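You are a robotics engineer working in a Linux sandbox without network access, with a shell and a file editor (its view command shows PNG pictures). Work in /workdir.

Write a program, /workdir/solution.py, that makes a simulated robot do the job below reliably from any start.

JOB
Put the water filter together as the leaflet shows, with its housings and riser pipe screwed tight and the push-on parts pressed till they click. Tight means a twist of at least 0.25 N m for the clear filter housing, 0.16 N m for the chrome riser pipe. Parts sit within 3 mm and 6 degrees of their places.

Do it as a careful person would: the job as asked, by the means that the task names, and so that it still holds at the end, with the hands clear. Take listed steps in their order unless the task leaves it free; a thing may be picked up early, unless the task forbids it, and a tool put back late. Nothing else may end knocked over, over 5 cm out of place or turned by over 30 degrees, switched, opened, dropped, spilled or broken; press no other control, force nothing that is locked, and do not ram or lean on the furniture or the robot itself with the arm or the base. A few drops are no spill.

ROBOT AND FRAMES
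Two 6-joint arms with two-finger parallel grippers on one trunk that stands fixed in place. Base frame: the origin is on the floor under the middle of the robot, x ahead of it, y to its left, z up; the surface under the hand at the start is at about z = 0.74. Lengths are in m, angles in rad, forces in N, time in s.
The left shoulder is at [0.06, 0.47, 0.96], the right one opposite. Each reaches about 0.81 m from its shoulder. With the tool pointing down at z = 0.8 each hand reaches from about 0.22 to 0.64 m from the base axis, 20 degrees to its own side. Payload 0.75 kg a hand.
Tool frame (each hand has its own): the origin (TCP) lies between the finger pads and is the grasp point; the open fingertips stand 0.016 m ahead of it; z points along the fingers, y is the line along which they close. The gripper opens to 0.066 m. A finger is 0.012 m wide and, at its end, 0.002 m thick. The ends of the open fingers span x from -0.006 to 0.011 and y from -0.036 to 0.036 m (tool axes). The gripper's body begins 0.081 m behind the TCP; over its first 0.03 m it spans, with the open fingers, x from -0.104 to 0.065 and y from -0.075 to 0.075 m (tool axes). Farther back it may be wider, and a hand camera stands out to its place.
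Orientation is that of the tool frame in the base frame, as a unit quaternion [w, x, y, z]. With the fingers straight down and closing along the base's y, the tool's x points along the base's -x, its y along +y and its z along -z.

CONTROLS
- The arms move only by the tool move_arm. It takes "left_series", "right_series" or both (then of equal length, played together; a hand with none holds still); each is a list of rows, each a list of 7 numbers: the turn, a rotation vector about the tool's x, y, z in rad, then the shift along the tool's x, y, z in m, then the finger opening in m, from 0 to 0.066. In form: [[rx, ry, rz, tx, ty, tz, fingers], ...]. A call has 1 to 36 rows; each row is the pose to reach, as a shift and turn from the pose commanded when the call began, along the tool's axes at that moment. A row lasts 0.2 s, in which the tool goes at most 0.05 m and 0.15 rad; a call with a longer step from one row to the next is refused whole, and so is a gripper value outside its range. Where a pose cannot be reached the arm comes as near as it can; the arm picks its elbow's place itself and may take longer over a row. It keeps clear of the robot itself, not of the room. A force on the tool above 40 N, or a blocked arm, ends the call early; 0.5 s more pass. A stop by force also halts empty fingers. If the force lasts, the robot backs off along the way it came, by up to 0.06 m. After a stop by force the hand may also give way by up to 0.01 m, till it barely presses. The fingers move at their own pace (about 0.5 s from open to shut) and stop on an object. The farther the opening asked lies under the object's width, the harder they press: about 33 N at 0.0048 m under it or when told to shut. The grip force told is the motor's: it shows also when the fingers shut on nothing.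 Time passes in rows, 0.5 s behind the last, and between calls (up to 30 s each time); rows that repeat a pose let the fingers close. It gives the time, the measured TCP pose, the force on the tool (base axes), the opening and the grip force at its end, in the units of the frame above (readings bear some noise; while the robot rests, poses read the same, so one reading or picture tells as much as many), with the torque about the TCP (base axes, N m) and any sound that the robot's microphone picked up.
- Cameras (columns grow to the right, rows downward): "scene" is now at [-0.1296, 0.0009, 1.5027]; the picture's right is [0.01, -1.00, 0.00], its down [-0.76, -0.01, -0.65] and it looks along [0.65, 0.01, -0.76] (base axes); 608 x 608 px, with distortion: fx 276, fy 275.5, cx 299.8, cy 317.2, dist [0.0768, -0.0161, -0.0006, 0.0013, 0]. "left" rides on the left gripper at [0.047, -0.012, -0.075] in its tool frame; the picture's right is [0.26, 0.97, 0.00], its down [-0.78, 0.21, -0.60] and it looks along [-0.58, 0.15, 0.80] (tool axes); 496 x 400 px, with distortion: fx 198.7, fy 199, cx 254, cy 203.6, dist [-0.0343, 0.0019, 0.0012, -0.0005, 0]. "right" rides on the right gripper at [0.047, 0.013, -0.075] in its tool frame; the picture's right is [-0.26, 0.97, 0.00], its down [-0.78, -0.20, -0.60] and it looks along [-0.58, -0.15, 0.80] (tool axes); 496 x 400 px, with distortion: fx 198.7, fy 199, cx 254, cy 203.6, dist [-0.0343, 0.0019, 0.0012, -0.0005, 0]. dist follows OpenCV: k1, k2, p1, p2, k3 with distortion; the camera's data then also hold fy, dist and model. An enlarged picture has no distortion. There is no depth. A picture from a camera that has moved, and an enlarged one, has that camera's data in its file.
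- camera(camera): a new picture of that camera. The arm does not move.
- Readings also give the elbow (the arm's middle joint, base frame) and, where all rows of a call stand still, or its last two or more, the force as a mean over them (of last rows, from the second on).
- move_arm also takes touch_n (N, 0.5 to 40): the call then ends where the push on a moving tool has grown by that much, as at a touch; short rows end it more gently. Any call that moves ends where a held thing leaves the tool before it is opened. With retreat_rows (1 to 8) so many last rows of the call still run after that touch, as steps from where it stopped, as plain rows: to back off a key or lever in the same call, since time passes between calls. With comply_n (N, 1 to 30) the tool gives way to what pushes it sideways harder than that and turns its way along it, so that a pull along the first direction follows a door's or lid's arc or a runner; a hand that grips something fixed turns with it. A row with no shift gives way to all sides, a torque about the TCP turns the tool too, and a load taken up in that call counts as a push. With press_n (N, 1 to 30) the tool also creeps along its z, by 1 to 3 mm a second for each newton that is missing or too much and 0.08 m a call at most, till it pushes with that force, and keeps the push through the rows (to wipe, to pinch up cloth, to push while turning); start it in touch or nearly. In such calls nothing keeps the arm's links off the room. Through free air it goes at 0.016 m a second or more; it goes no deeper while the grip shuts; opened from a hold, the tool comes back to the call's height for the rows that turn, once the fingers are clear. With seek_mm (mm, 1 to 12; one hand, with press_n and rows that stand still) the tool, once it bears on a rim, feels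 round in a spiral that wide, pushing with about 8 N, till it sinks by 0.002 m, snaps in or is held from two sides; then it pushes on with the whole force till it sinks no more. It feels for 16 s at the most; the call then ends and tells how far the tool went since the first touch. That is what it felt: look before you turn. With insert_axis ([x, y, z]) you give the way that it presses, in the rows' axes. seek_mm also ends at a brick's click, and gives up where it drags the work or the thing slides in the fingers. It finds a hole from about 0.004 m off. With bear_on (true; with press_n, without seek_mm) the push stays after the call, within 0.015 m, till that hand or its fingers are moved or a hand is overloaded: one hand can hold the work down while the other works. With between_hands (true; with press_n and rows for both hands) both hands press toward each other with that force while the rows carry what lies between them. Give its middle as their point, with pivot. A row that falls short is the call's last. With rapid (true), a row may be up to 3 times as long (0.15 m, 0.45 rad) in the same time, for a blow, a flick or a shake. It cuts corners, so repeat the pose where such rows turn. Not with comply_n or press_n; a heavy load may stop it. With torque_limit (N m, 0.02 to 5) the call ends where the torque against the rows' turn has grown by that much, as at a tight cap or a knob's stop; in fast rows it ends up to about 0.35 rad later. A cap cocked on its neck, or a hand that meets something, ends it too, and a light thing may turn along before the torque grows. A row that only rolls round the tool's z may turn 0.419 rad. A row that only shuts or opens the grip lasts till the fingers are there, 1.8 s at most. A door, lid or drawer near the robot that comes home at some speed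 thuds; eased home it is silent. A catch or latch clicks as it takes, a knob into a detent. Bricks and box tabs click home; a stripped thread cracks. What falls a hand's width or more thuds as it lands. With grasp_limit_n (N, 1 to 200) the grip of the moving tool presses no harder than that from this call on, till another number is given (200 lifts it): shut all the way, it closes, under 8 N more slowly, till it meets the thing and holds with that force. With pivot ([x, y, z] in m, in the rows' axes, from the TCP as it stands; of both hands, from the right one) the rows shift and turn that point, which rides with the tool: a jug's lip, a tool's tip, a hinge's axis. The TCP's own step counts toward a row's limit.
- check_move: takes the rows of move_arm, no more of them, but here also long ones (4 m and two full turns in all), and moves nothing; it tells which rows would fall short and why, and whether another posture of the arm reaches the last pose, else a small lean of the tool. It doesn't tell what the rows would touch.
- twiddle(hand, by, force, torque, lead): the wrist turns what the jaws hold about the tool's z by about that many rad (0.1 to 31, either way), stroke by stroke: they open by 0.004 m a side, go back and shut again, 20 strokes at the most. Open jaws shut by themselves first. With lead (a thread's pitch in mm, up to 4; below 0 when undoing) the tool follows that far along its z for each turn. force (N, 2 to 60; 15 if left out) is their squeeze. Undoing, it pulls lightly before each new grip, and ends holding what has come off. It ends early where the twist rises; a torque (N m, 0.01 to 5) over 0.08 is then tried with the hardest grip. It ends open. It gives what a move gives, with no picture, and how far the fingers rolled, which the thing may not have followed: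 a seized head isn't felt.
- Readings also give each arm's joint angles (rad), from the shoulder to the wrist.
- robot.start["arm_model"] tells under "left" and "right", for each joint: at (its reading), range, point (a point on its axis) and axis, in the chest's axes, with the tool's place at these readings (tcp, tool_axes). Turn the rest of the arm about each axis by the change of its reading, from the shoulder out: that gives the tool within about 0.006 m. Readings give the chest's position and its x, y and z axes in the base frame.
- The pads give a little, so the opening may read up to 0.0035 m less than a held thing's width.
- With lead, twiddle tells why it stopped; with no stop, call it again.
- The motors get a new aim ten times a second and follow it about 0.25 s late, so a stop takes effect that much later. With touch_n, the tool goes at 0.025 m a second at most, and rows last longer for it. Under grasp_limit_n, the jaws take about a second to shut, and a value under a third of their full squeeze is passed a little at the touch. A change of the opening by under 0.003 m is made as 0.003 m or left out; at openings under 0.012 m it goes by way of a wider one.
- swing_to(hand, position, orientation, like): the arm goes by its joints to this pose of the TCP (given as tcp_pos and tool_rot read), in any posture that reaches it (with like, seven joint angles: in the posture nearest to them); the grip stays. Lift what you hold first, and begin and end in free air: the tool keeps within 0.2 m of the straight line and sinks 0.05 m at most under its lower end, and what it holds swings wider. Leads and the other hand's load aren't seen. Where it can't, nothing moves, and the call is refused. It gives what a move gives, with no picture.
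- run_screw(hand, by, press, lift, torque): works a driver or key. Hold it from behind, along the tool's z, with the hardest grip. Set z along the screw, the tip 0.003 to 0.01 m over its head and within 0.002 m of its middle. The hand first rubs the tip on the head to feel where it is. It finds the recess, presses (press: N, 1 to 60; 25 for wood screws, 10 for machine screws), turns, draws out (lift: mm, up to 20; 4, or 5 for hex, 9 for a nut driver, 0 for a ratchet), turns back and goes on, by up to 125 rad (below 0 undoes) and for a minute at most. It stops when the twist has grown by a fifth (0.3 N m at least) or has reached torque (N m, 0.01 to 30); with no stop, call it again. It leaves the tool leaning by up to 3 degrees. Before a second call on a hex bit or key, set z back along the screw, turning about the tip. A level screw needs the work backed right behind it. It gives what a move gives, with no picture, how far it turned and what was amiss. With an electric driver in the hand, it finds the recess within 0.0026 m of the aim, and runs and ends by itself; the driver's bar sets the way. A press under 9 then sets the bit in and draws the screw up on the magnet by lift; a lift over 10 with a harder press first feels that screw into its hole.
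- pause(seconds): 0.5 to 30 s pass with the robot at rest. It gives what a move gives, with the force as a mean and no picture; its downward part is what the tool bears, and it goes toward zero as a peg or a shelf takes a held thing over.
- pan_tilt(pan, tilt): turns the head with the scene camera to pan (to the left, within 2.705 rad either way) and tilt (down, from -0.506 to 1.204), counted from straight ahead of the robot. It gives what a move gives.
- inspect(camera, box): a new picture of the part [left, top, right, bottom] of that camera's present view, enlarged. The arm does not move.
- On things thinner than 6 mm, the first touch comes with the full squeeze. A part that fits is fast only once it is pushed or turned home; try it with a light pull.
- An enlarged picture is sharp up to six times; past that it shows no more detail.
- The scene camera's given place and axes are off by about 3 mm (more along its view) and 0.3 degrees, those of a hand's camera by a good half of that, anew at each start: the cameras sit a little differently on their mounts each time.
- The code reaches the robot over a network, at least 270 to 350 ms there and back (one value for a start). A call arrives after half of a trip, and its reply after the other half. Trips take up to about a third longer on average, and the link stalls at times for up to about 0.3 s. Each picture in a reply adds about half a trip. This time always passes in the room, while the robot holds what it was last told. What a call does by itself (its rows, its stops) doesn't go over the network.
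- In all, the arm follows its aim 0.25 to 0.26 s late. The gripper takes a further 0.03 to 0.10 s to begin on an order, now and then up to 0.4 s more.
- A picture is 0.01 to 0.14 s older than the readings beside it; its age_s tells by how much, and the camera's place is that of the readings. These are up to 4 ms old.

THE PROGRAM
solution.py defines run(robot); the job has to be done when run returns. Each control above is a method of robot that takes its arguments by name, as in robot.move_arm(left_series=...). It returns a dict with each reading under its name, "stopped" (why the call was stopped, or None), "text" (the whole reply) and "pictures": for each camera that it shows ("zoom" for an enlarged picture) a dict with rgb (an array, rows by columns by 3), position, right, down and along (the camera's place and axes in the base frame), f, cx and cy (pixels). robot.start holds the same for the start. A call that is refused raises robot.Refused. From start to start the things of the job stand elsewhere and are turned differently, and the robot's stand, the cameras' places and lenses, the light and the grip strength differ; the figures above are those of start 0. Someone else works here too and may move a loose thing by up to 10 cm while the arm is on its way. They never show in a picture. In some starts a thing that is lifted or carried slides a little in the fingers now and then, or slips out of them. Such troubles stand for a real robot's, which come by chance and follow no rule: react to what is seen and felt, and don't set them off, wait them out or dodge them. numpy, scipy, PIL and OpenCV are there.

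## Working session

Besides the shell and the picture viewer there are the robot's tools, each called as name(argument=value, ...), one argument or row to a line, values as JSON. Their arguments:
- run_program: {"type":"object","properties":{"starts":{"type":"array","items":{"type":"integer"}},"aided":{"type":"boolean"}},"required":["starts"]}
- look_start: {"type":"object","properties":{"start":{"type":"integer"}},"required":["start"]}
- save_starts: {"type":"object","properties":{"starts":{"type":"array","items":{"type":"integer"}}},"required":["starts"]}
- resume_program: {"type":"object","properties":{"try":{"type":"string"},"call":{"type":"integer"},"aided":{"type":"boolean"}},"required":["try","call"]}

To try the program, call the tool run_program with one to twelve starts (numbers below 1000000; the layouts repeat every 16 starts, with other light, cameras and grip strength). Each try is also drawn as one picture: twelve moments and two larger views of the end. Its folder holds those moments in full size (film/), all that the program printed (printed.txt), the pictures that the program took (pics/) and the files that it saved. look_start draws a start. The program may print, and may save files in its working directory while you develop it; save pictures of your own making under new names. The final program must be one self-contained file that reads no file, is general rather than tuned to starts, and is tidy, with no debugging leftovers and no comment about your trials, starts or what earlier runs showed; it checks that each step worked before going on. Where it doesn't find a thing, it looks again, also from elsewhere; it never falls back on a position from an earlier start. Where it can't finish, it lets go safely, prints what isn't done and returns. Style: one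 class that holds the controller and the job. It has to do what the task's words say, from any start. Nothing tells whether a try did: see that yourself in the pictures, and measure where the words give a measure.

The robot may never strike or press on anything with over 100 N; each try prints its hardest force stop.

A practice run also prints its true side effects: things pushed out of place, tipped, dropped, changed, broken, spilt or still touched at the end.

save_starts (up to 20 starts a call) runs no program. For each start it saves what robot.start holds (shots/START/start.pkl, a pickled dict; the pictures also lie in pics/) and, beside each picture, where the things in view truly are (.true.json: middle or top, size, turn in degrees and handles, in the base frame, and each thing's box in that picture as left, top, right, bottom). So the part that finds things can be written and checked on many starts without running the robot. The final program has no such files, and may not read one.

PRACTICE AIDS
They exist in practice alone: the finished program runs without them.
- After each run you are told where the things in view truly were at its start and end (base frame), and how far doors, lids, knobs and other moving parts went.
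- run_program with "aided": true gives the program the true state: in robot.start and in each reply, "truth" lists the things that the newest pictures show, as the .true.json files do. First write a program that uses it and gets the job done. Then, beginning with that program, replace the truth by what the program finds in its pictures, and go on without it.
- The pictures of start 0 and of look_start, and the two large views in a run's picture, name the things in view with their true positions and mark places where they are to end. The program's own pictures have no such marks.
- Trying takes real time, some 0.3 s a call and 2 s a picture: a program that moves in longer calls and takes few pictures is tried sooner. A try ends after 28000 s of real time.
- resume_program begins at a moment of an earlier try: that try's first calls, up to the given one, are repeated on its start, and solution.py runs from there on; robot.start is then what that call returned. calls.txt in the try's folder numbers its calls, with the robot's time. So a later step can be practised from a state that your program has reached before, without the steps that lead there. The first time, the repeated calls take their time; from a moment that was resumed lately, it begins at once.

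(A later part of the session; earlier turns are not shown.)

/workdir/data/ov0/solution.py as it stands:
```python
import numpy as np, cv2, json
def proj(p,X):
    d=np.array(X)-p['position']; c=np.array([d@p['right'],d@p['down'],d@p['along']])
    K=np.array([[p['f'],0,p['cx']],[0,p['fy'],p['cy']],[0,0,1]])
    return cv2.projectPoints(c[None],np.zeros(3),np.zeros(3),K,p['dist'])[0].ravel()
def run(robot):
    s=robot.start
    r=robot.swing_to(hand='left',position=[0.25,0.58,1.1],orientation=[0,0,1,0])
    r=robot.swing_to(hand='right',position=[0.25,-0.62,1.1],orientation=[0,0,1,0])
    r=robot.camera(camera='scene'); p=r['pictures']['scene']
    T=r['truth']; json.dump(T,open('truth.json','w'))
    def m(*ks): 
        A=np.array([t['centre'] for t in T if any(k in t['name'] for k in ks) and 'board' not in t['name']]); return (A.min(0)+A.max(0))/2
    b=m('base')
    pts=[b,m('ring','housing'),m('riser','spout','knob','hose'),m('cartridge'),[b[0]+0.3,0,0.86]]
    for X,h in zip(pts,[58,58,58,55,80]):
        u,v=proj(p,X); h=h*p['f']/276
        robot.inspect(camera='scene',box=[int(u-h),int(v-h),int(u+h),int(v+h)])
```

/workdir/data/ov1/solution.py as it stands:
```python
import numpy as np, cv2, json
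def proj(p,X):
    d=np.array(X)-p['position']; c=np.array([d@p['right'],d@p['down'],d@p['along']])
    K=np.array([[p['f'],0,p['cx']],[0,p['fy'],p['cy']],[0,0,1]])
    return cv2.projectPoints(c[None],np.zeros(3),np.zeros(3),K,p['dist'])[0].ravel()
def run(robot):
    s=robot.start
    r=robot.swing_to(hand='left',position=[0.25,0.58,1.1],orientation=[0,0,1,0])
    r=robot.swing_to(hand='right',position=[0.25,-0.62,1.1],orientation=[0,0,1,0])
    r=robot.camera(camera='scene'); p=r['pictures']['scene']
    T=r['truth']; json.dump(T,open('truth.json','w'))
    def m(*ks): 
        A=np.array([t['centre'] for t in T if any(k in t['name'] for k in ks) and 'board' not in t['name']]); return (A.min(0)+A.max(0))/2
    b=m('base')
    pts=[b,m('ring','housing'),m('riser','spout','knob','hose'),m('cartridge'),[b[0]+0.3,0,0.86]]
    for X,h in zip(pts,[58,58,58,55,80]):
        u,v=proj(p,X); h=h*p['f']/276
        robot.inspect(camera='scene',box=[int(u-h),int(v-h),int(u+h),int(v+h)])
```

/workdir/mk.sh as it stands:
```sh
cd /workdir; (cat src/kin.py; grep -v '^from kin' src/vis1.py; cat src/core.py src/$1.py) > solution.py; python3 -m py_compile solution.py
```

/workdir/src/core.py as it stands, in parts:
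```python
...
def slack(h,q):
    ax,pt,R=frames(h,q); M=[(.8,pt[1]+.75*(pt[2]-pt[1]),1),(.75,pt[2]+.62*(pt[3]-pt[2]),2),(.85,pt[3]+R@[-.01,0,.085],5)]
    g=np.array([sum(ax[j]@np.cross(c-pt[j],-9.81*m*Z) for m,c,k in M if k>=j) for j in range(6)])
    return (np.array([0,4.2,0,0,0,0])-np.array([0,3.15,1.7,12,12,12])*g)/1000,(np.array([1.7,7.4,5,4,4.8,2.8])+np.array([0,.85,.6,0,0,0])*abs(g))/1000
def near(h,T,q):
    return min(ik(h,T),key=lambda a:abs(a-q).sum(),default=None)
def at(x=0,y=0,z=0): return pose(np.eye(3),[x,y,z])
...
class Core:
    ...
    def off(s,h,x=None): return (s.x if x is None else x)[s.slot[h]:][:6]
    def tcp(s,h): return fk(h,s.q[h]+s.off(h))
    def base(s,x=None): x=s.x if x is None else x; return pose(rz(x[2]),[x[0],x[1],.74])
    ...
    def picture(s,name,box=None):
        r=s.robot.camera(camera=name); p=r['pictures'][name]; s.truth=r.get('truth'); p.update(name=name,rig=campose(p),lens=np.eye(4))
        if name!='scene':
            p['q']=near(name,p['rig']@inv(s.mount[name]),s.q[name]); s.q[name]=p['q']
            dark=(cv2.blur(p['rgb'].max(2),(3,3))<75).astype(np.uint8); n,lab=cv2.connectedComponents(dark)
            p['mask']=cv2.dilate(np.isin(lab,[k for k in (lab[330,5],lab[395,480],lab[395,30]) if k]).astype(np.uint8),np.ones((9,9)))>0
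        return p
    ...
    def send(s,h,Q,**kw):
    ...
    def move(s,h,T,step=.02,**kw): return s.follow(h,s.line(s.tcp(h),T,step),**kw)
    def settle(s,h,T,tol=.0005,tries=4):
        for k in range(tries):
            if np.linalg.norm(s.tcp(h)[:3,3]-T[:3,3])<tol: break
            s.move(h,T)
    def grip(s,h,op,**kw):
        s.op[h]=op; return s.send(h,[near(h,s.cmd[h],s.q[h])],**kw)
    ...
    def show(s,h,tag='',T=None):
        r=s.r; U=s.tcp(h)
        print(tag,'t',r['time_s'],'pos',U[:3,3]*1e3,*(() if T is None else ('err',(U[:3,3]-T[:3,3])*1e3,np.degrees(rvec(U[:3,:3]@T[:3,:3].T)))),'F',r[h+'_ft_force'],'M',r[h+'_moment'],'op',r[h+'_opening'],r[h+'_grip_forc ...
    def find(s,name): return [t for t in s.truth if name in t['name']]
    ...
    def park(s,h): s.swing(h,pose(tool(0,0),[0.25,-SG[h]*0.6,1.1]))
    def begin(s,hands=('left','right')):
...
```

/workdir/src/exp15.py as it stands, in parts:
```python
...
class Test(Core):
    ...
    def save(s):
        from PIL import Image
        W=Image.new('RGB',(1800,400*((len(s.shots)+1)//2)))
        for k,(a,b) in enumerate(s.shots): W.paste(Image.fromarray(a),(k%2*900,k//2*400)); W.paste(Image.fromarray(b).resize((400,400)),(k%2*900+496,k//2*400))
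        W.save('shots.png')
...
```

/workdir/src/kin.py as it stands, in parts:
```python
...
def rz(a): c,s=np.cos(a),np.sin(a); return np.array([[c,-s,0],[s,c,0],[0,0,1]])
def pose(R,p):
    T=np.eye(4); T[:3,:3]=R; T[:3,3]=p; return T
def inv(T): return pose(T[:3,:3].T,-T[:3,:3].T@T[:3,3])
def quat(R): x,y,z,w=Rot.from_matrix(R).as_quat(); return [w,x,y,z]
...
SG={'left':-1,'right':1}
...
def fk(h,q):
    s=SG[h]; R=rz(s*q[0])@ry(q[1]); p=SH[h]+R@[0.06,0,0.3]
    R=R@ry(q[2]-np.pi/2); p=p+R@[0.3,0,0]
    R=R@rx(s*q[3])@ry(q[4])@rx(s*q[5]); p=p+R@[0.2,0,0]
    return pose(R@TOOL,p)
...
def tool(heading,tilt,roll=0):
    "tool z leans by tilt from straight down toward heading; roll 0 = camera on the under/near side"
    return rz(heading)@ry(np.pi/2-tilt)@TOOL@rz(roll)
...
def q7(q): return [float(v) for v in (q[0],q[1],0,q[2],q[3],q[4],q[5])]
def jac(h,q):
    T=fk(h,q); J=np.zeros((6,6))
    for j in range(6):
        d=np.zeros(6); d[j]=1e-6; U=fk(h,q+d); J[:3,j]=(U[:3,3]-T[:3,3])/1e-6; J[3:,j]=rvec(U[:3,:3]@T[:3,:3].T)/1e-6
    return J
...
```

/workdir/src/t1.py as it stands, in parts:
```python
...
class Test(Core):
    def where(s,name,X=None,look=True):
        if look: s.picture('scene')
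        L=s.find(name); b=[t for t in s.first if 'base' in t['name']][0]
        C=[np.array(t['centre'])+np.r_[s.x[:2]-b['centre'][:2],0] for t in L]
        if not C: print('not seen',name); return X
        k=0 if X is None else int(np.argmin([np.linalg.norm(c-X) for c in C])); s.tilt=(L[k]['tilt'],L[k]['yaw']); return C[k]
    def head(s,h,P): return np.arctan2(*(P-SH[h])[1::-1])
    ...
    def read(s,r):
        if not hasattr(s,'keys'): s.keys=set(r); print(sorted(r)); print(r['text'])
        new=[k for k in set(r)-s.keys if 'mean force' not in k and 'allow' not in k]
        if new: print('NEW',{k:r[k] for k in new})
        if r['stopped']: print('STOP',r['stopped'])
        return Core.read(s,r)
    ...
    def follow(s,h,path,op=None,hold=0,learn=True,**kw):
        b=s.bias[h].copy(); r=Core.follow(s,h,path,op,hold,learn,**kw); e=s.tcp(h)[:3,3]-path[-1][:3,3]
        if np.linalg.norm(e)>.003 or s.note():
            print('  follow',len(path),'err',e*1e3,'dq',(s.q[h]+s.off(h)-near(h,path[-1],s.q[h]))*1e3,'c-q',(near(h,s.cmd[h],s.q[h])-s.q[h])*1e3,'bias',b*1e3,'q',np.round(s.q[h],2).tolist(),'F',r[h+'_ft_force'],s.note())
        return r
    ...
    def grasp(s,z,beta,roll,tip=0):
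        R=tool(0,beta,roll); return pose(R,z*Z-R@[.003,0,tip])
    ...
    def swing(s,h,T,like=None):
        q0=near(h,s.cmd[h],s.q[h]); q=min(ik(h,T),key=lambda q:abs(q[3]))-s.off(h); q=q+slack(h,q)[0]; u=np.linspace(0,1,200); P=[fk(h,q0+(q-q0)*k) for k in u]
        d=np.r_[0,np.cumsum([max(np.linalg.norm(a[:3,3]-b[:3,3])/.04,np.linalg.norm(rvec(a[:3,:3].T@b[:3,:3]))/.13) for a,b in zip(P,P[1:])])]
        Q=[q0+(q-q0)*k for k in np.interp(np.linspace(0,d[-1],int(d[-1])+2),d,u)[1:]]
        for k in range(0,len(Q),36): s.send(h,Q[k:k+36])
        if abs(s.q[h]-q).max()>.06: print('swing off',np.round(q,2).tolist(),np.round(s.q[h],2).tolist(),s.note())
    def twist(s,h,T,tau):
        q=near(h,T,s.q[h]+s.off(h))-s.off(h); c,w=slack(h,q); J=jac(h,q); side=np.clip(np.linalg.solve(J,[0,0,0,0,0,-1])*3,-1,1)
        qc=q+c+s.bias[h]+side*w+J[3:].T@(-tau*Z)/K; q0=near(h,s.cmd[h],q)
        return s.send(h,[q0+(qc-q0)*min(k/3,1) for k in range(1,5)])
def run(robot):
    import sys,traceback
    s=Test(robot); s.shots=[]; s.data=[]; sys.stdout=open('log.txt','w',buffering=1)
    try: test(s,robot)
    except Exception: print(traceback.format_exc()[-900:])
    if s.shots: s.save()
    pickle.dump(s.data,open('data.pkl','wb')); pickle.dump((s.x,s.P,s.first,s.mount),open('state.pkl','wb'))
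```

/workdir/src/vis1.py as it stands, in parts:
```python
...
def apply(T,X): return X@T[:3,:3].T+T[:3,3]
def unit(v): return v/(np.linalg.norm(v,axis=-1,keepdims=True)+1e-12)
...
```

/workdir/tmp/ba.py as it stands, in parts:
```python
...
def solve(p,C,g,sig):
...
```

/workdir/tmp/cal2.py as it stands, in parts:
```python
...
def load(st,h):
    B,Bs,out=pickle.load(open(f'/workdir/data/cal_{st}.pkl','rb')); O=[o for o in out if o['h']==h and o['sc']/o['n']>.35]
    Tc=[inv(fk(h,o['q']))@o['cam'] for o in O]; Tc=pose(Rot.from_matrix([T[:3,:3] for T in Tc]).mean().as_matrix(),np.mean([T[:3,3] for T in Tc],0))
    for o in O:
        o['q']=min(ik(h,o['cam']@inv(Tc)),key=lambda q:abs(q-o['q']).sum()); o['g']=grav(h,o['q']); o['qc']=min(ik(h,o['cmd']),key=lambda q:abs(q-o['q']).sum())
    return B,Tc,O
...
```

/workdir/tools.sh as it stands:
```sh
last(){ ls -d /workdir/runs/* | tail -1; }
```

```bash
cd /workdir; . tools.sh; grep -v '^sight' $(last)/log.txt | grep -v '^  follow' | cut -c1-200 | sed 's/pos \[[^]]*\] //' | tail -18; python3 -c "
from PIL import Image
i=Image.open('$(last)/shots.png'); print(i.size); i.crop((0,0,1800,3600)).resize((1000,2000),Image.LANCZOS).save('tmp/v.png')"
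```

```text
down t 425.6 err [-7.6  0.5 14.2] [-0.5  2.7  0.8] F [1.3, 1.7, 2.6] M [-0.14, 0.17, 0.07] op 0.0166 32.4 
     connector rel [ 2.1  1.9 10.5] (2, -143.0)
down t 427.6 err [-8.9 -0.8  8. ] [-1.  3.  1.] F [0.8, 0.1, 4.4] M [-0.29, 0.23, 0.17] op 0.0166 33.1 
     connector rel [0.1 0.9 4.5] (2, -143.0)
down t 429.5 err [-9.5 -1.2  3.1] [-1.2  3.   1.2] F [-3.9, -5.8, 3.6] M [-0.16, 0.17, 0.12] op 0.0166 33.3 
     connector rel [ 0.1 -0.1  0.5] (1, -142.0)
f5 t 432.0 err [-9.  -0.8  2.8] [-0.8  3.1  1.1] F [-9.2, -15.8, 11.7] M [-0.21, 0.08, 0.12] op 0.0166 33.3 
     connector rel [ 0.1 -0.1  0.5] (2, -142.0)
f10 t 434.5 err [-8.9 -0.3  2.3] [-0.7  3.2  0.8] F [-5.9, -12.4, 16.4] M [-0.2, 0.32, 0.19] op 0.0166 32.9 
     connector rel [0.1 0.9 0.5] (3, -143.0)
f15 t 437.1 err [-8.9  0.   1.9] [-0.4  3.2  1.1] F [-3.5, -9.0, 19.7] M [-0.18, 0.15, 0.2] op 0.0166 32.9 
     connector rel [ 0.1  0.9 -0.5] (3, -142.0)
NEW {'heard': 'snap'}
f20 t 439.6 err [-9.1 -0.6  0.4] [-0.7  2.8  1.2] F [-5.9, -11.0, 23.8] M [0.22, 0.04, 0.05] op 0.0166 32.5 heard: snap
     connector rel [ 0.1 -0.1 -0.5] (1, -142.0)
f25 t 442.1 err [-9.  -0.6  0.1] [-0.5  3.   1.1] F [-2.8, -8.9, 28.1] M [0.2, 0.08, 0.02] op 0.0166 33.1 
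     connector rel [ 0.1 -0.1 -0.5] (1, -142.0)
    released connector rel [-1.9 -1.1 -0.5] (0, -141.0)
(1800, 3600)
```

View /workdir/tmp/v.png

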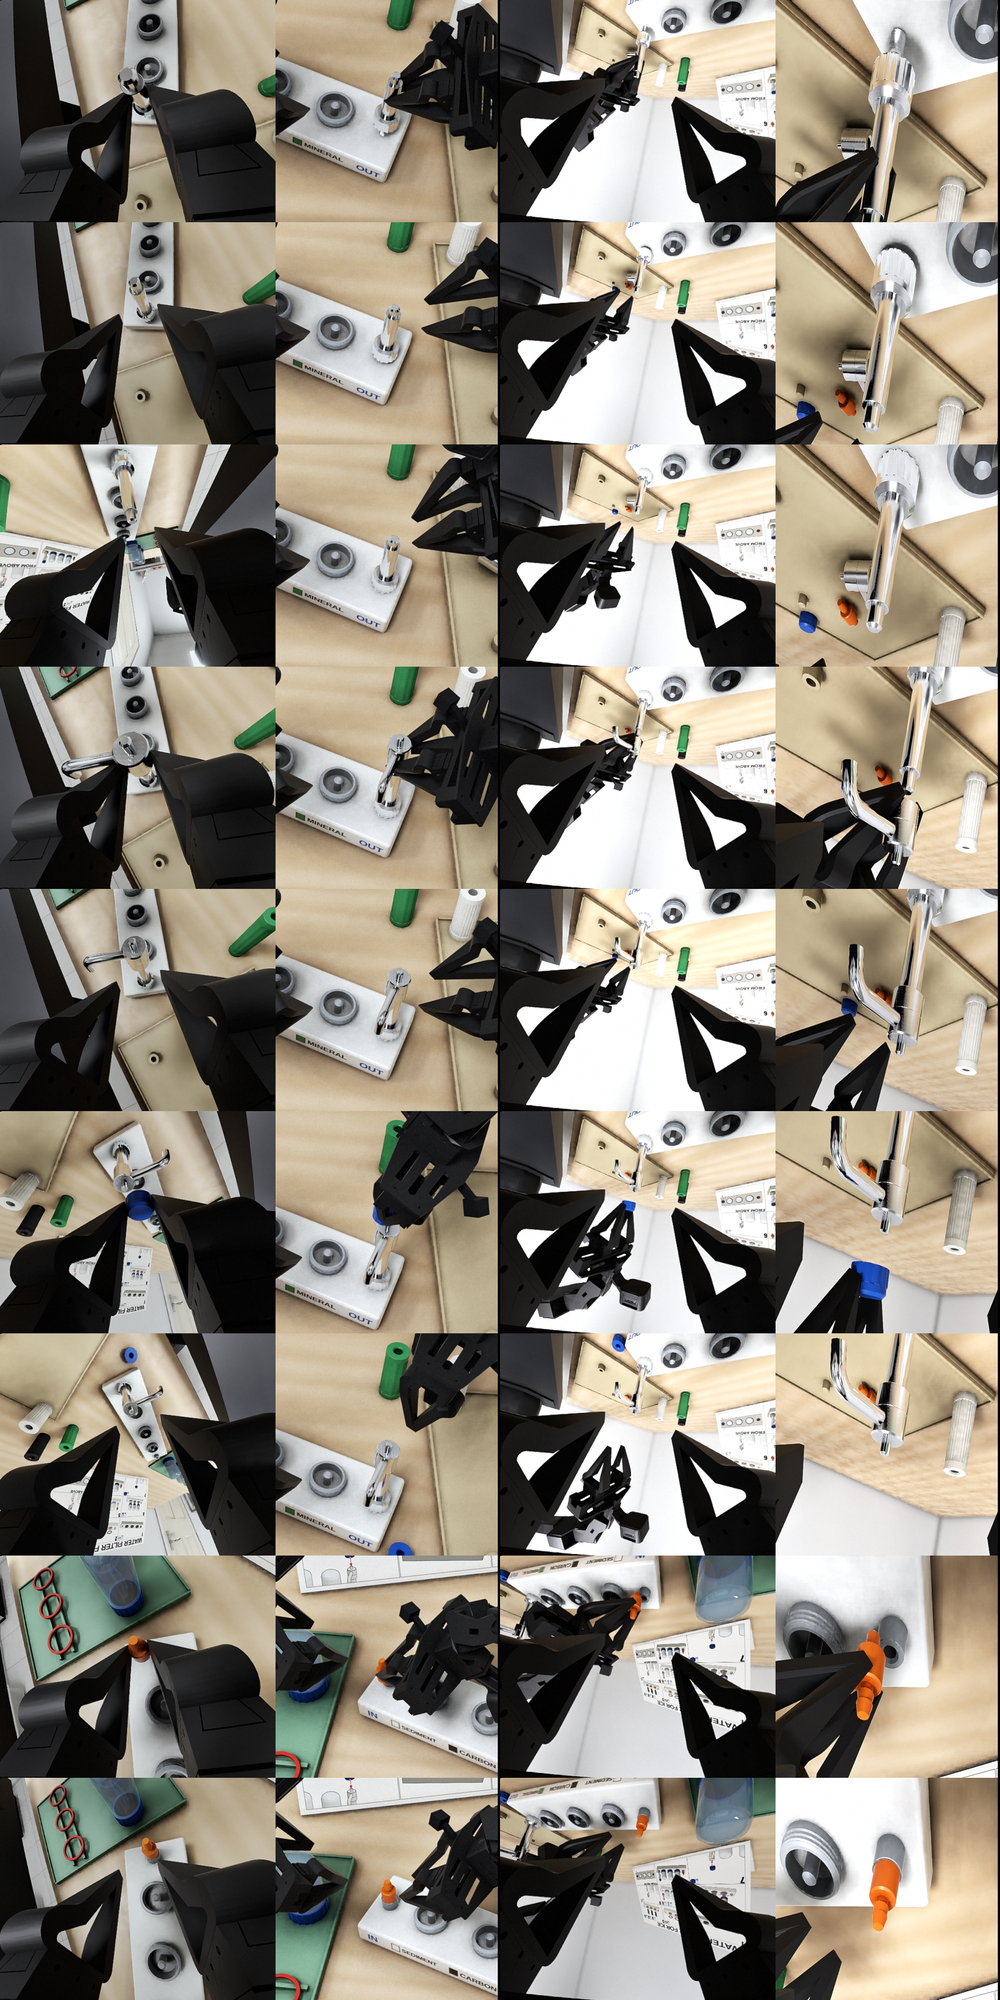

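```bash
cd /workdir
cp runs/023_start6/state.pkl tmp/state6.pkl; grep -n -E ' (190.3|19[01].[0-9]) s' runs/023_start6/calls.txt; grep -E ' (296.6|297.[0-9]) s' runs/019_start6/calls.txt
python3 - <<'EOF'
s=open('/workdir/src/t1.py').read()
s=s.replace("    s=Test(robot); s.shots","""    if robot.start['time_s']>0:
        st=pickle.load(open('/workdir/tmp/state6.pkl','rb')); robot.start.setdefault('pictures',{})
        for h in SG: robot.start['pictures'][h]=robot.camera(camera=h)['pictures'][h]
    s=Test(robot)
    if robot.start['time_s']>0: s.x,s.P,s.first,s.mount=st
    s.shots""")
s=s.replace("    def twist(","""    def sync(s,h):
        q=s.q[h]+slack(h,s.q[h])[0]; U=fk(h,q); t=s.r['time_s']; s.read(s.robot.swing_to(hand=h,position=[float(v) for v in U[:3,3]],orientation=quat(U[:3,:3]),like=q7(q))); s.cmd[h]=U; print('sync took',s.r['time_s']-t,(s.q[h]-q)*1e3)
    def tq(s,h): return 'tau6 %.2f'%((near(h,s.cmd[h],s.q[h])-s.q[h])[5]*10*SG[h])+' m6 %.2f'%-(s.tcp(h)[:3,2]@s.r[h+'_moment'])+' roll %.1f'%np.degrees(np.arctan2(*s.tcp(h)[[1,0],1]))
    def twist(""")
open('/workdir/src/t1.py','w').write(s)
EOF
cat > src/exp16b.py <<'EOF'
def test(s,robot):
        h='right'; s.grip(h,.03); s.sync(h); S=apply(s.base(),np.array([.138,0,.03])); hd=s.head(h,S); V=lambda a,z: pose(tool(hd,0,a),S+z*Z-tool(hd,0,a)@[.003,0,0])
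        def tell(tag): r=s.r; t=s.tq(h); s.picture('left'); s.where('riser',None,False); print(tag,t,'op',r[h+'_opening'],'yaw',s.tilt[1])
        s.follow(h,[V(a,.065) for a in np.linspace(2.6,-2.6,17)[1:]],rapid=True); s.settle(h,V(-2.6,.065),.001,2); s.grip(h,0)
        s.follow(h,[V(a,.065) for a in np.linspace(-2.6,.9,17)[1:]],rapid=True); tell('run')
        for a in np.arange(1,2.3,.1): s.follow(h,[V(a-.05,.065),V(a,.065)],learn=False); tell('%.1f'%a)
        for a in np.arange(2.1,1.6,-.1): s.follow(h,[V(a+.05,.065),V(a,.065)],learn=False); tell('back %.1f'%a)
        s.grip(h,.04); s.move(h,at(z=.08)@s.tcp(h)); N=lambda a: pose(rz(hd+.7-a),S)@s.grasp(.008,.75,0,.006); T=N(0); s.swing(h,at(z=.05)@T@at(z=-.06)); s.move(h,T@at(z=-.03)); s.move(h,T); s.settle(h,T); s.grip(h,0); s.show(h,'nut',T)
        for a in np.arange(.05,1.1,.05):
            s.follow(h,[N(a-.025),N(a)],learn=False); tell('nut %.2f'%a)
            if abs((near(h,s.cmd[h],s.q[h])-s.q[h])[5])>.06: break
        for a in np.arange(a-.05,a-.5,-.05): s.follow(h,[N(a+.025),N(a)],learn=False); tell('nut back %.2f'%a)
EOF
cat src/t1.py src/exp16b.py > src/exp16.py; bash mk.sh exp16
```

```text
92:92 190.3 s move_arm
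93:93 190.6 s camera
94:94 191.8 s move_arm
166 296.6 s move_arm
```

resume_program(
  try="023_start6",
  call=92,
  aided=true,
)

```text
start 6: the program ran to its end; ended at 290 s after 99 calls; force stops 0; side effects: filter base is still touched; filter riser is still touched; picture: runs/024_start6/film.png
truly, at the start (base frame, m): white filter base middle [0.372, 0.029, 0.764], turned -112.0 degrees; red seal ring middle [0.299, 0.423, 0.757], turned 88.0 degrees; white sediment cartridge middle [0.485, -0.203, 0.788], turned 96.0 degrees; red seal ring middle [0.297, 0.345, 0.757], turned 88.0 degrees; black carbon cartridge middle [0.583, -0.177, 0.78], turned 4.0 degrees; red seal ring middle [0.294, 0.267, 0.757], turned 88.0 degrees; green mineral cartridge middle [0.508, -0.128, 0.78], turned -63.0 degrees; clear filter housing middle [0.429, 0.419, 0.793], turned 88.0 degrees; clear filter housing middle [0.427, 0.341, 0.793], turned 88.0 degrees; clear filter housing middle [0.424, 0.263, 0.793], turned 88.0 degrees; chrome riser pipe middle [0.328, -0.297, 0.759], turned 53.0 degrees; chrome swivel spout middle [0.383, -0.248, 0.757], turned -38.0 degrees; blue tap knob middle [0.375, -0.395, 0.756], turned 9.0 degrees; orange hose connector middle [0.399, -0.307, 0.757], turned 154.0 degrees; beige cartridge board middle [0.359, -0.293, 0.751], turned -89.0 degrees; green housing board middle [0.367, 0.343, 0.747], turned -92.0 degrees
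truly, at the end (base frame, m): white filter base middle [0.372, 0.029, 0.764], turned -112.0 degrees; red seal ring middle [0.299, 0.423, 0.757], turned 88.0 degrees; white sediment cartridge middle [0.485, -0.203, 0.788], turned 96.0 degrees; red seal ring middle [0.297, 0.345, 0.757], turned 88.0 degrees; black carbon cartridge middle [0.583, -0.177, 0.78], turned 4.0 degrees; red seal ring middle [0.294, 0.267, 0.757], turned 88.0 degrees; green mineral cartridge middle [0.508, -0.128, 0.78], turned -63.0 degrees; clear filter housing middle [0.429, 0.419, 0.793], turned 88.0 degrees; clear filter housing middle [0.424, 0.263, 0.793], turned 88.0 degrees; chrome riser pipe middle [0.32, -0.099, 0.814], turned -83.0 degrees; chrome swivel spout middle [0.383, -0.248, 0.757], turned -38.0 degrees; blue tap knob middle [0.375, -0.395, 0.756], turned 9.0 degrees; orange hose connector middle [0.397, -0.31, 0.757], turned -119.0 degrees; beige cartridge board middle [0.359, -0.293, 0.751], turned -89.0 degrees; green housing board middle [0.367, 0.343, 0.747], turned -92.0 degrees
```

```bash
cd /workdir; . tools.sh; grep -v '^  follow' $(last)/log.txt | sed -n '21,200p' | cut -c1-200
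```

```text
right joints allow a turn about the tool's z of: [0.349, -5.585]
chest position: [-0.0002, -0.0003, 0.9598]
chest axes: [[1.0, 0.0, 0.0], [0.0, 1.0, 0.0], [0.0, 0.0, 1.0]]
head pan, tilt: [0.07, 0.831]
sync took 1.0 [ 0.  18.4  7.  -0.9 -2.   0.9]
run tau6 0.10 m6 -0.02 roll 94.5 op 0.0148 yaw -40.0
1.0 tau6 0.05 m6 0.09 roll 88.1 op 0.0148 yaw -46.0
1.1 tau6 0.13 m6 0.10 roll 82.7 op 0.0148 yaw -52.0
1.2 tau6 0.06 m6 0.03 roll 76.9 op 0.0148 yaw -57.0
1.3 tau6 0.10 m6 0.11 roll 71.1 op 0.0148 yaw -63.0
1.4 tau6 0.14 m6 0.04 roll 65.6 op 0.0148 yaw -69.0
1.5 tau6 0.14 m6 0.09 roll 59.9 op 0.0148 yaw -74.0
1.6 tau6 0.28 m6 0.13 roll 54.9 op 0.0148 yaw -79.0
1.7 tau6 0.19 m6 0.12 roll 48.8 op 0.0148 yaw -80.0
1.8 tau6 0.22 m6 0.24 roll 43.2 op 0.0148 yaw -80.0
1.9 tau6 0.27 m6 0.28 roll 37.8 op 0.0148 yaw -83.0
2.0 tau6 0.26 m6 0.26 roll 32.0 op 0.0148 yaw -85.0
2.1 tau6 0.22 m6 0.16 roll 26.1 op 0.0148 yaw -85.0
2.2 tau6 0.22 m6 0.14 roll 20.2 op 0.0148 yaw -85.0
back 2.1 tau6 -0.19 m6 -0.18 roll 24.0 op 0.0148 yaw -85.0
back 2.0 tau6 -0.09 m6 -0.07 roll 30.3 op 0.0148 yaw -85.0
back 1.9 tau6 -0.23 m6 -0.19 roll 35.4 op 0.0148 yaw -85.0
back 1.8 tau6 -0.24 m6 -0.19 roll 40.7 op 0.0148 yaw -85.0
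back 1.7 tau6 -0.20 m6 -0.20 roll 46.8 op 0.0148 yaw -82.0
nut t 252.2 pos [ 315.8 -100.9  789.1] err [-0.5  1.1  4.7] [ 0.9 -0.   0.1] F [-1.0, -6.7, 18.9] M [-0.05, 0.33, 0.2] op 0.027 32.9 
nut 0.05 tau6 -0.01 m6 0.01 roll -176.7 op 0.027 yaw -83.0
nut 0.10 tau6 -0.11 m6 0.03 roll -179.6 op 0.027 yaw -84.0
nut 0.15 tau6 -0.04 m6 0.02 roll 177.5 op 0.0266 yaw -84.0
nut 0.20 tau6 -0.12 m6 0.01 roll 174.7 op 0.0266 yaw -85.0
nut 0.25 tau6 -0.07 m6 -0.03 roll 171.9 op 0.0266 yaw -86.0
nut 0.30 tau6 -0.07 m6 -0.06 roll 168.8 op 0.0266 yaw -88.0
nut 0.35 tau6 -0.16 m6 0.12 roll 166.4 op 0.0266 yaw -90.0
nut 0.40 tau6 -0.07 m6 0.08 roll 163.2 op 0.0266 yaw -92.0
nut 0.45 tau6 0.00 m6 0.04 roll 160.5 op 0.0266 yaw -95.0
nut 0.50 tau6 0.10 m6 0.05 roll 157.5 op 0.0266 yaw -97.0
nut 0.55 tau6 -0.15 m6 0.17 roll 155.2 op 0.0266 yaw -98.0
nut 0.60 tau6 0.09 m6 0.14 roll 152.5 op 0.0266 yaw -98.0
nut 0.65 tau6 31.51 m6 0.31 roll 149.8 op 0.0266 yaw -98.0
nut back 0.60 tau6 -0.11 m6 -0.12 roll 151.4 op 0.0263 yaw -98.0
nut back 0.55 tau6 -0.14 m6 -0.17 roll 154.1 op 0.0263 yaw -98.0
nut back 0.50 tau6 -0.26 m6 -0.18 roll 156.8 op 0.0263 yaw -98.0
nut back 0.45 tau6 -0.04 m6 -0.14 roll 159.3 op 0.0263 yaw -96.0
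nut back 0.40 tau6 -0.17 m6 -0.16 roll 162.5 op 0.0263 yaw -93.0
nut back 0.35 tau6 -0.33 m6 -0.16 roll 165.6 op 0.0263 yaw -91.0
nut back 0.30 tau6 -0.18 m6 -0.14 roll 168.3 op 0.0263 yaw -88.0
nut back 0.25 tau6 -0.22 m6 -0.15 roll 171.2 op 0.0263 yaw -86.0
nut back 0.20 tau6 -0.14 m6 -0.18 roll 174.2 op 0.0263 yaw -83.0
```

```bash
cd /workdir
cat > src/exp17b.py <<'EOF'
def test(s,robot):
        s.begin(('right',)); h='right'
        def base():
            s.picture('scene'); t=s.find('base')[0]; b=[t for t in s.first if 'base' in t['name']][0]
            return pose(rz(np.radians(t['yaw'])),[*(np.array(t['centre'][:2])+s.x[:2]-b['centre'][:2]),.74])
        def drag(x,c,ang,tilt,dh,F,up,wide):
            B=base(); H=apply(B,np.array([x,0,.036])); C=apply(B,np.array([c,0,0])); R=tool(s.head(h,H)+dh,tilt)
            T=pose(R,H-R@[.003,0,.016])+0; T[2,3]+=-.004+.005*np.sin(tilt); T[:3,3]+=.004*unit(R[:,2]*[1,1,0])
            s.swing(h,at(z=.08)@T); s.move(h,at(z=.025)@T,op=wide); s.settle(h,at(z=.025)@T,.001); s.move(h,T); s.grip(h,0); s.show(h,'grip',T)
            n=int(abs(ang)/.15)+1
            for k in range(n):
                Q=[]
                for j in range(1,7):
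                    U=pose(rz(ang*(k+j/6)/n),C)@at(*-C)@T; q=near(h,U,s.q[h]+s.off(h))-s.off(h); v=unit(np.cross(Z,U[:3,3]-C))*np.sign(ang); J=jac(h,q); cc,w=slack(h,q)
                    Q.append(q+cc+w*np.clip(np.linalg.solve(J,np.r_[v,0,0,0])*3,-1,1)+J[:3].T@(F*v+up*Z)/K*min(1,(k*6+j)/4))
                s.send(h,Q); s.show(h,'seg',U); print('   c-q',(Q[-1]-s.q[h])*1e3)
                if s.r['stopped']: s.sync(h); break
            s.move(h,s.tcp(h),learn=False); s.grip(h,.066); s.move(h,at(z=.08)@s.tcp(h)); s.park(h); D=inv(B)@base(); a=np.arctan2(D[1,0],D[0,0])
            print('turned',np.degrees(a),'about',np.linalg.solve(np.eye(2)-D[:2,:2],D[:2,3])*1e3)
        drag(-.136,.09,-.7,.3,.35,11,3,.04)
        drag(.078,-.11,-.3,.8,.1,14,3,.06)
        drag(-.078,.11,-.3,.6,.1,12,6,.06)
EOF
cat src/t1.py src/exp17b.py > src/exp17.py; bash mk.sh exp17
```

```text
(no output)
```

run_program(
  starts=[3],
  aided=true,
)

```text
start 3: the program crashed; ended at 0 s after 1 calls; force stops 0; side effects: none; picture: runs/025_start3/film.png
truly, at the start (base frame, m): white filter base middle [0.57, -0.076, 0.764], turned 25.0 degrees; red seal ring middle [0.496, 0.364, 0.757], turned 78.0 degrees; white sediment cartridge middle [0.674, -0.413, 0.788], turned -72.0 degrees; red seal ring middle [0.479, 0.288, 0.757], turned 78.0 degrees; black carbon cartridge middle [0.811, -0.379, 0.78], turned -66.0 degrees; red seal ring middle [0.463, 0.211, 0.757], turned 78.0 degrees; green mineral cartridge middle [0.665, -0.344, 0.788], turned 172.0 degrees; clear filter housing middle [0.608, 0.352, 0.776], turned -76.0 degrees; clear filter housing middle [0.606, 0.26, 0.793], turned 78.0 degrees; clear filter housing middle [0.565, 0.195, 0.774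], turned 15.0 degrees; chrome riser pipe middle [0.51, -0.252, 0.759], turned 135.0 degrees; chrome swivel spout middle [0.431, -0.435, 0.758], turned -137.0 degrees; blue tap knob middle [0.48, -0.32, 0.756], turned 158.0 degrees; orange hose connector middle [0.605, -0.361, 0.757], turned 47.0 degrees; green housing board middle [0.548, 0.273, 0.747], turned -102.0 degrees; beige cartridge board middle [0.555, -0.332, 0.751], turned -90.0 degrees
truly, at the end (base frame, m): white filter base middle [0.57, -0.076, 0.764], turned 25.0 degrees; red seal ring middle [0.496, 0.364, 0.757], turned 78.0 degrees; white sediment cartridge middle [0.674, -0.413, 0.788], turned -72.0 degrees; red seal ring middle [0.479, 0.288, 0.757], turned 78.0 degrees; black carbon cartridge middle [0.811, -0.379, 0.78], turned -66.0 degrees; red seal ring middle [0.463, 0.211, 0.757], turned 78.0 degrees; green mineral cartridge middle [0.665, -0.344, 0.788], turned 172.0 degrees; clear filter housing middle [0.608, 0.352, 0.776], turned -76.0 degrees; clear filter housing middle [0.606, 0.26, 0.793], turned 78.0 degrees; clear filter housing middle [0.565, 0.195, 0.774], turned 15.0 degrees; chrome riser pipe middle [0.51, -0.252, 0.759], turned 135.0 degrees; chrome swivel spout middle [0.431, -0.435, 0.758], turned -137.0 degrees; blue tap knob middle [0.48, -0.32, 0.756], turned 158.0 degrees; orange hose connector middle [0.605, -0.361, 0.757], turned 47.0 degrees; green housing board middle [0.548, 0.273, 0.747], turned -102.0 degrees; beige cartridge board middle [0.555, -0.332, 0.751], turned -90.0 degrees
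Traceback (most recent call last):
  File "solution.py", line 391, in run
    pickle.dump(s.data,open('data.pkl','wb')); pickle.dump((s.x,s.P,s.first,s.mount),open('state.pkl','wb'))
                                                                    ^^^^^^^
AttributeError: 'Test' object has no attribute 'first'
```

```bash
cd /workdir; . tools.sh; grep -v '^sight' $(last)/log.txt | sed -n '22,200p' | grep -v '^  follow' | cut -c1-200
```

```text
(no output)
```

```bash
cd /workdir; . tools.sh; cat $(last)/log.txt | cut -c1-220; cat $(last)/calls.txt
```

```text
n test
    s.begin(('right',)); h='right'
    ~~~~~~~^^^^^^^^^^^^
  File "solution.py", line 272, in begin
    for h in SG: s.park(h)
                 ~~~~~~^^^
  File "solution.py", line 270, in park
    def park(s,h): s.swing(h,pose(tool(0,0),[0.25,-SG[h]*0.6,1.1]))
                   ~~~~~~~^^^^^^^^^^^^^^^^^^^^^^^^^^^^^^^^^^^^^^^^^
  File "solution.py", line 371, in swing
    for k in range(0,len(Q),36): s.send(h,Q[k:k+36])
                                 ~~~~~~^^^^^^^^^^^^^
  File "solution.py", line 241, in send
    s.read(s.robot.move_arm(**{h+'_series':rows},**kw)); s.cmd[h]=P[k:k+36][-1]
           ~~~~~~~~~~~~~~~~^^^^^^^^^^^^^^^^^^^^^^^^^^^
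           ~~~~~~~~~~~~^^
Refused: 0.0661 is not a number from 0 to 0.066
cat: /workdir/runs/025_start3/calls.txt: No such file or directory
```

```bash
cd /workdir && ls && cat tools.sh mk.sh && wc -l src/*.py
```

```text
__pycache__
data
mk.sh
pics
runs
shots
solution.py
src
start0
tmp
tools.sh
last(){ ls -d /workdir/runs/* | tail -1; }
cd /workdir; (cat src/kin.py; grep -v '^from kin' src/vis1.py; cat src/core.py src/$1.py) > solution.py; python3 -m py_compile solution.py
   114 src/core.py
    27 src/dev.py
    26 src/exp1.py
    13 src/exp10.py
    46 src/exp11.py
    22 src/exp11b.py
    58 src/exp12.py
    17 src/exp12b.py
    59 src/exp13.py
    18 src/exp13b.py
    72 src/exp14.py
    16 src/exp14b.py
   124 src/exp15.py
    25 src/exp15b.py
   119 src/exp16.py
    12 src/exp16b.py
   129 src/exp17.py
    22 src/exp17b.py
    21 src/exp2.py
    30 src/exp3.py
    13 src/exp4.py
    44 src/exp5.py
    17 src/exp6.py
    24 src/exp7.py
    16 src/exp8.py
    18 src/exp9.py
    49 src/kin.py
   107 src/t1.py
    27 src/vis0.py
   122 src/vis1.py
  1407 total
```

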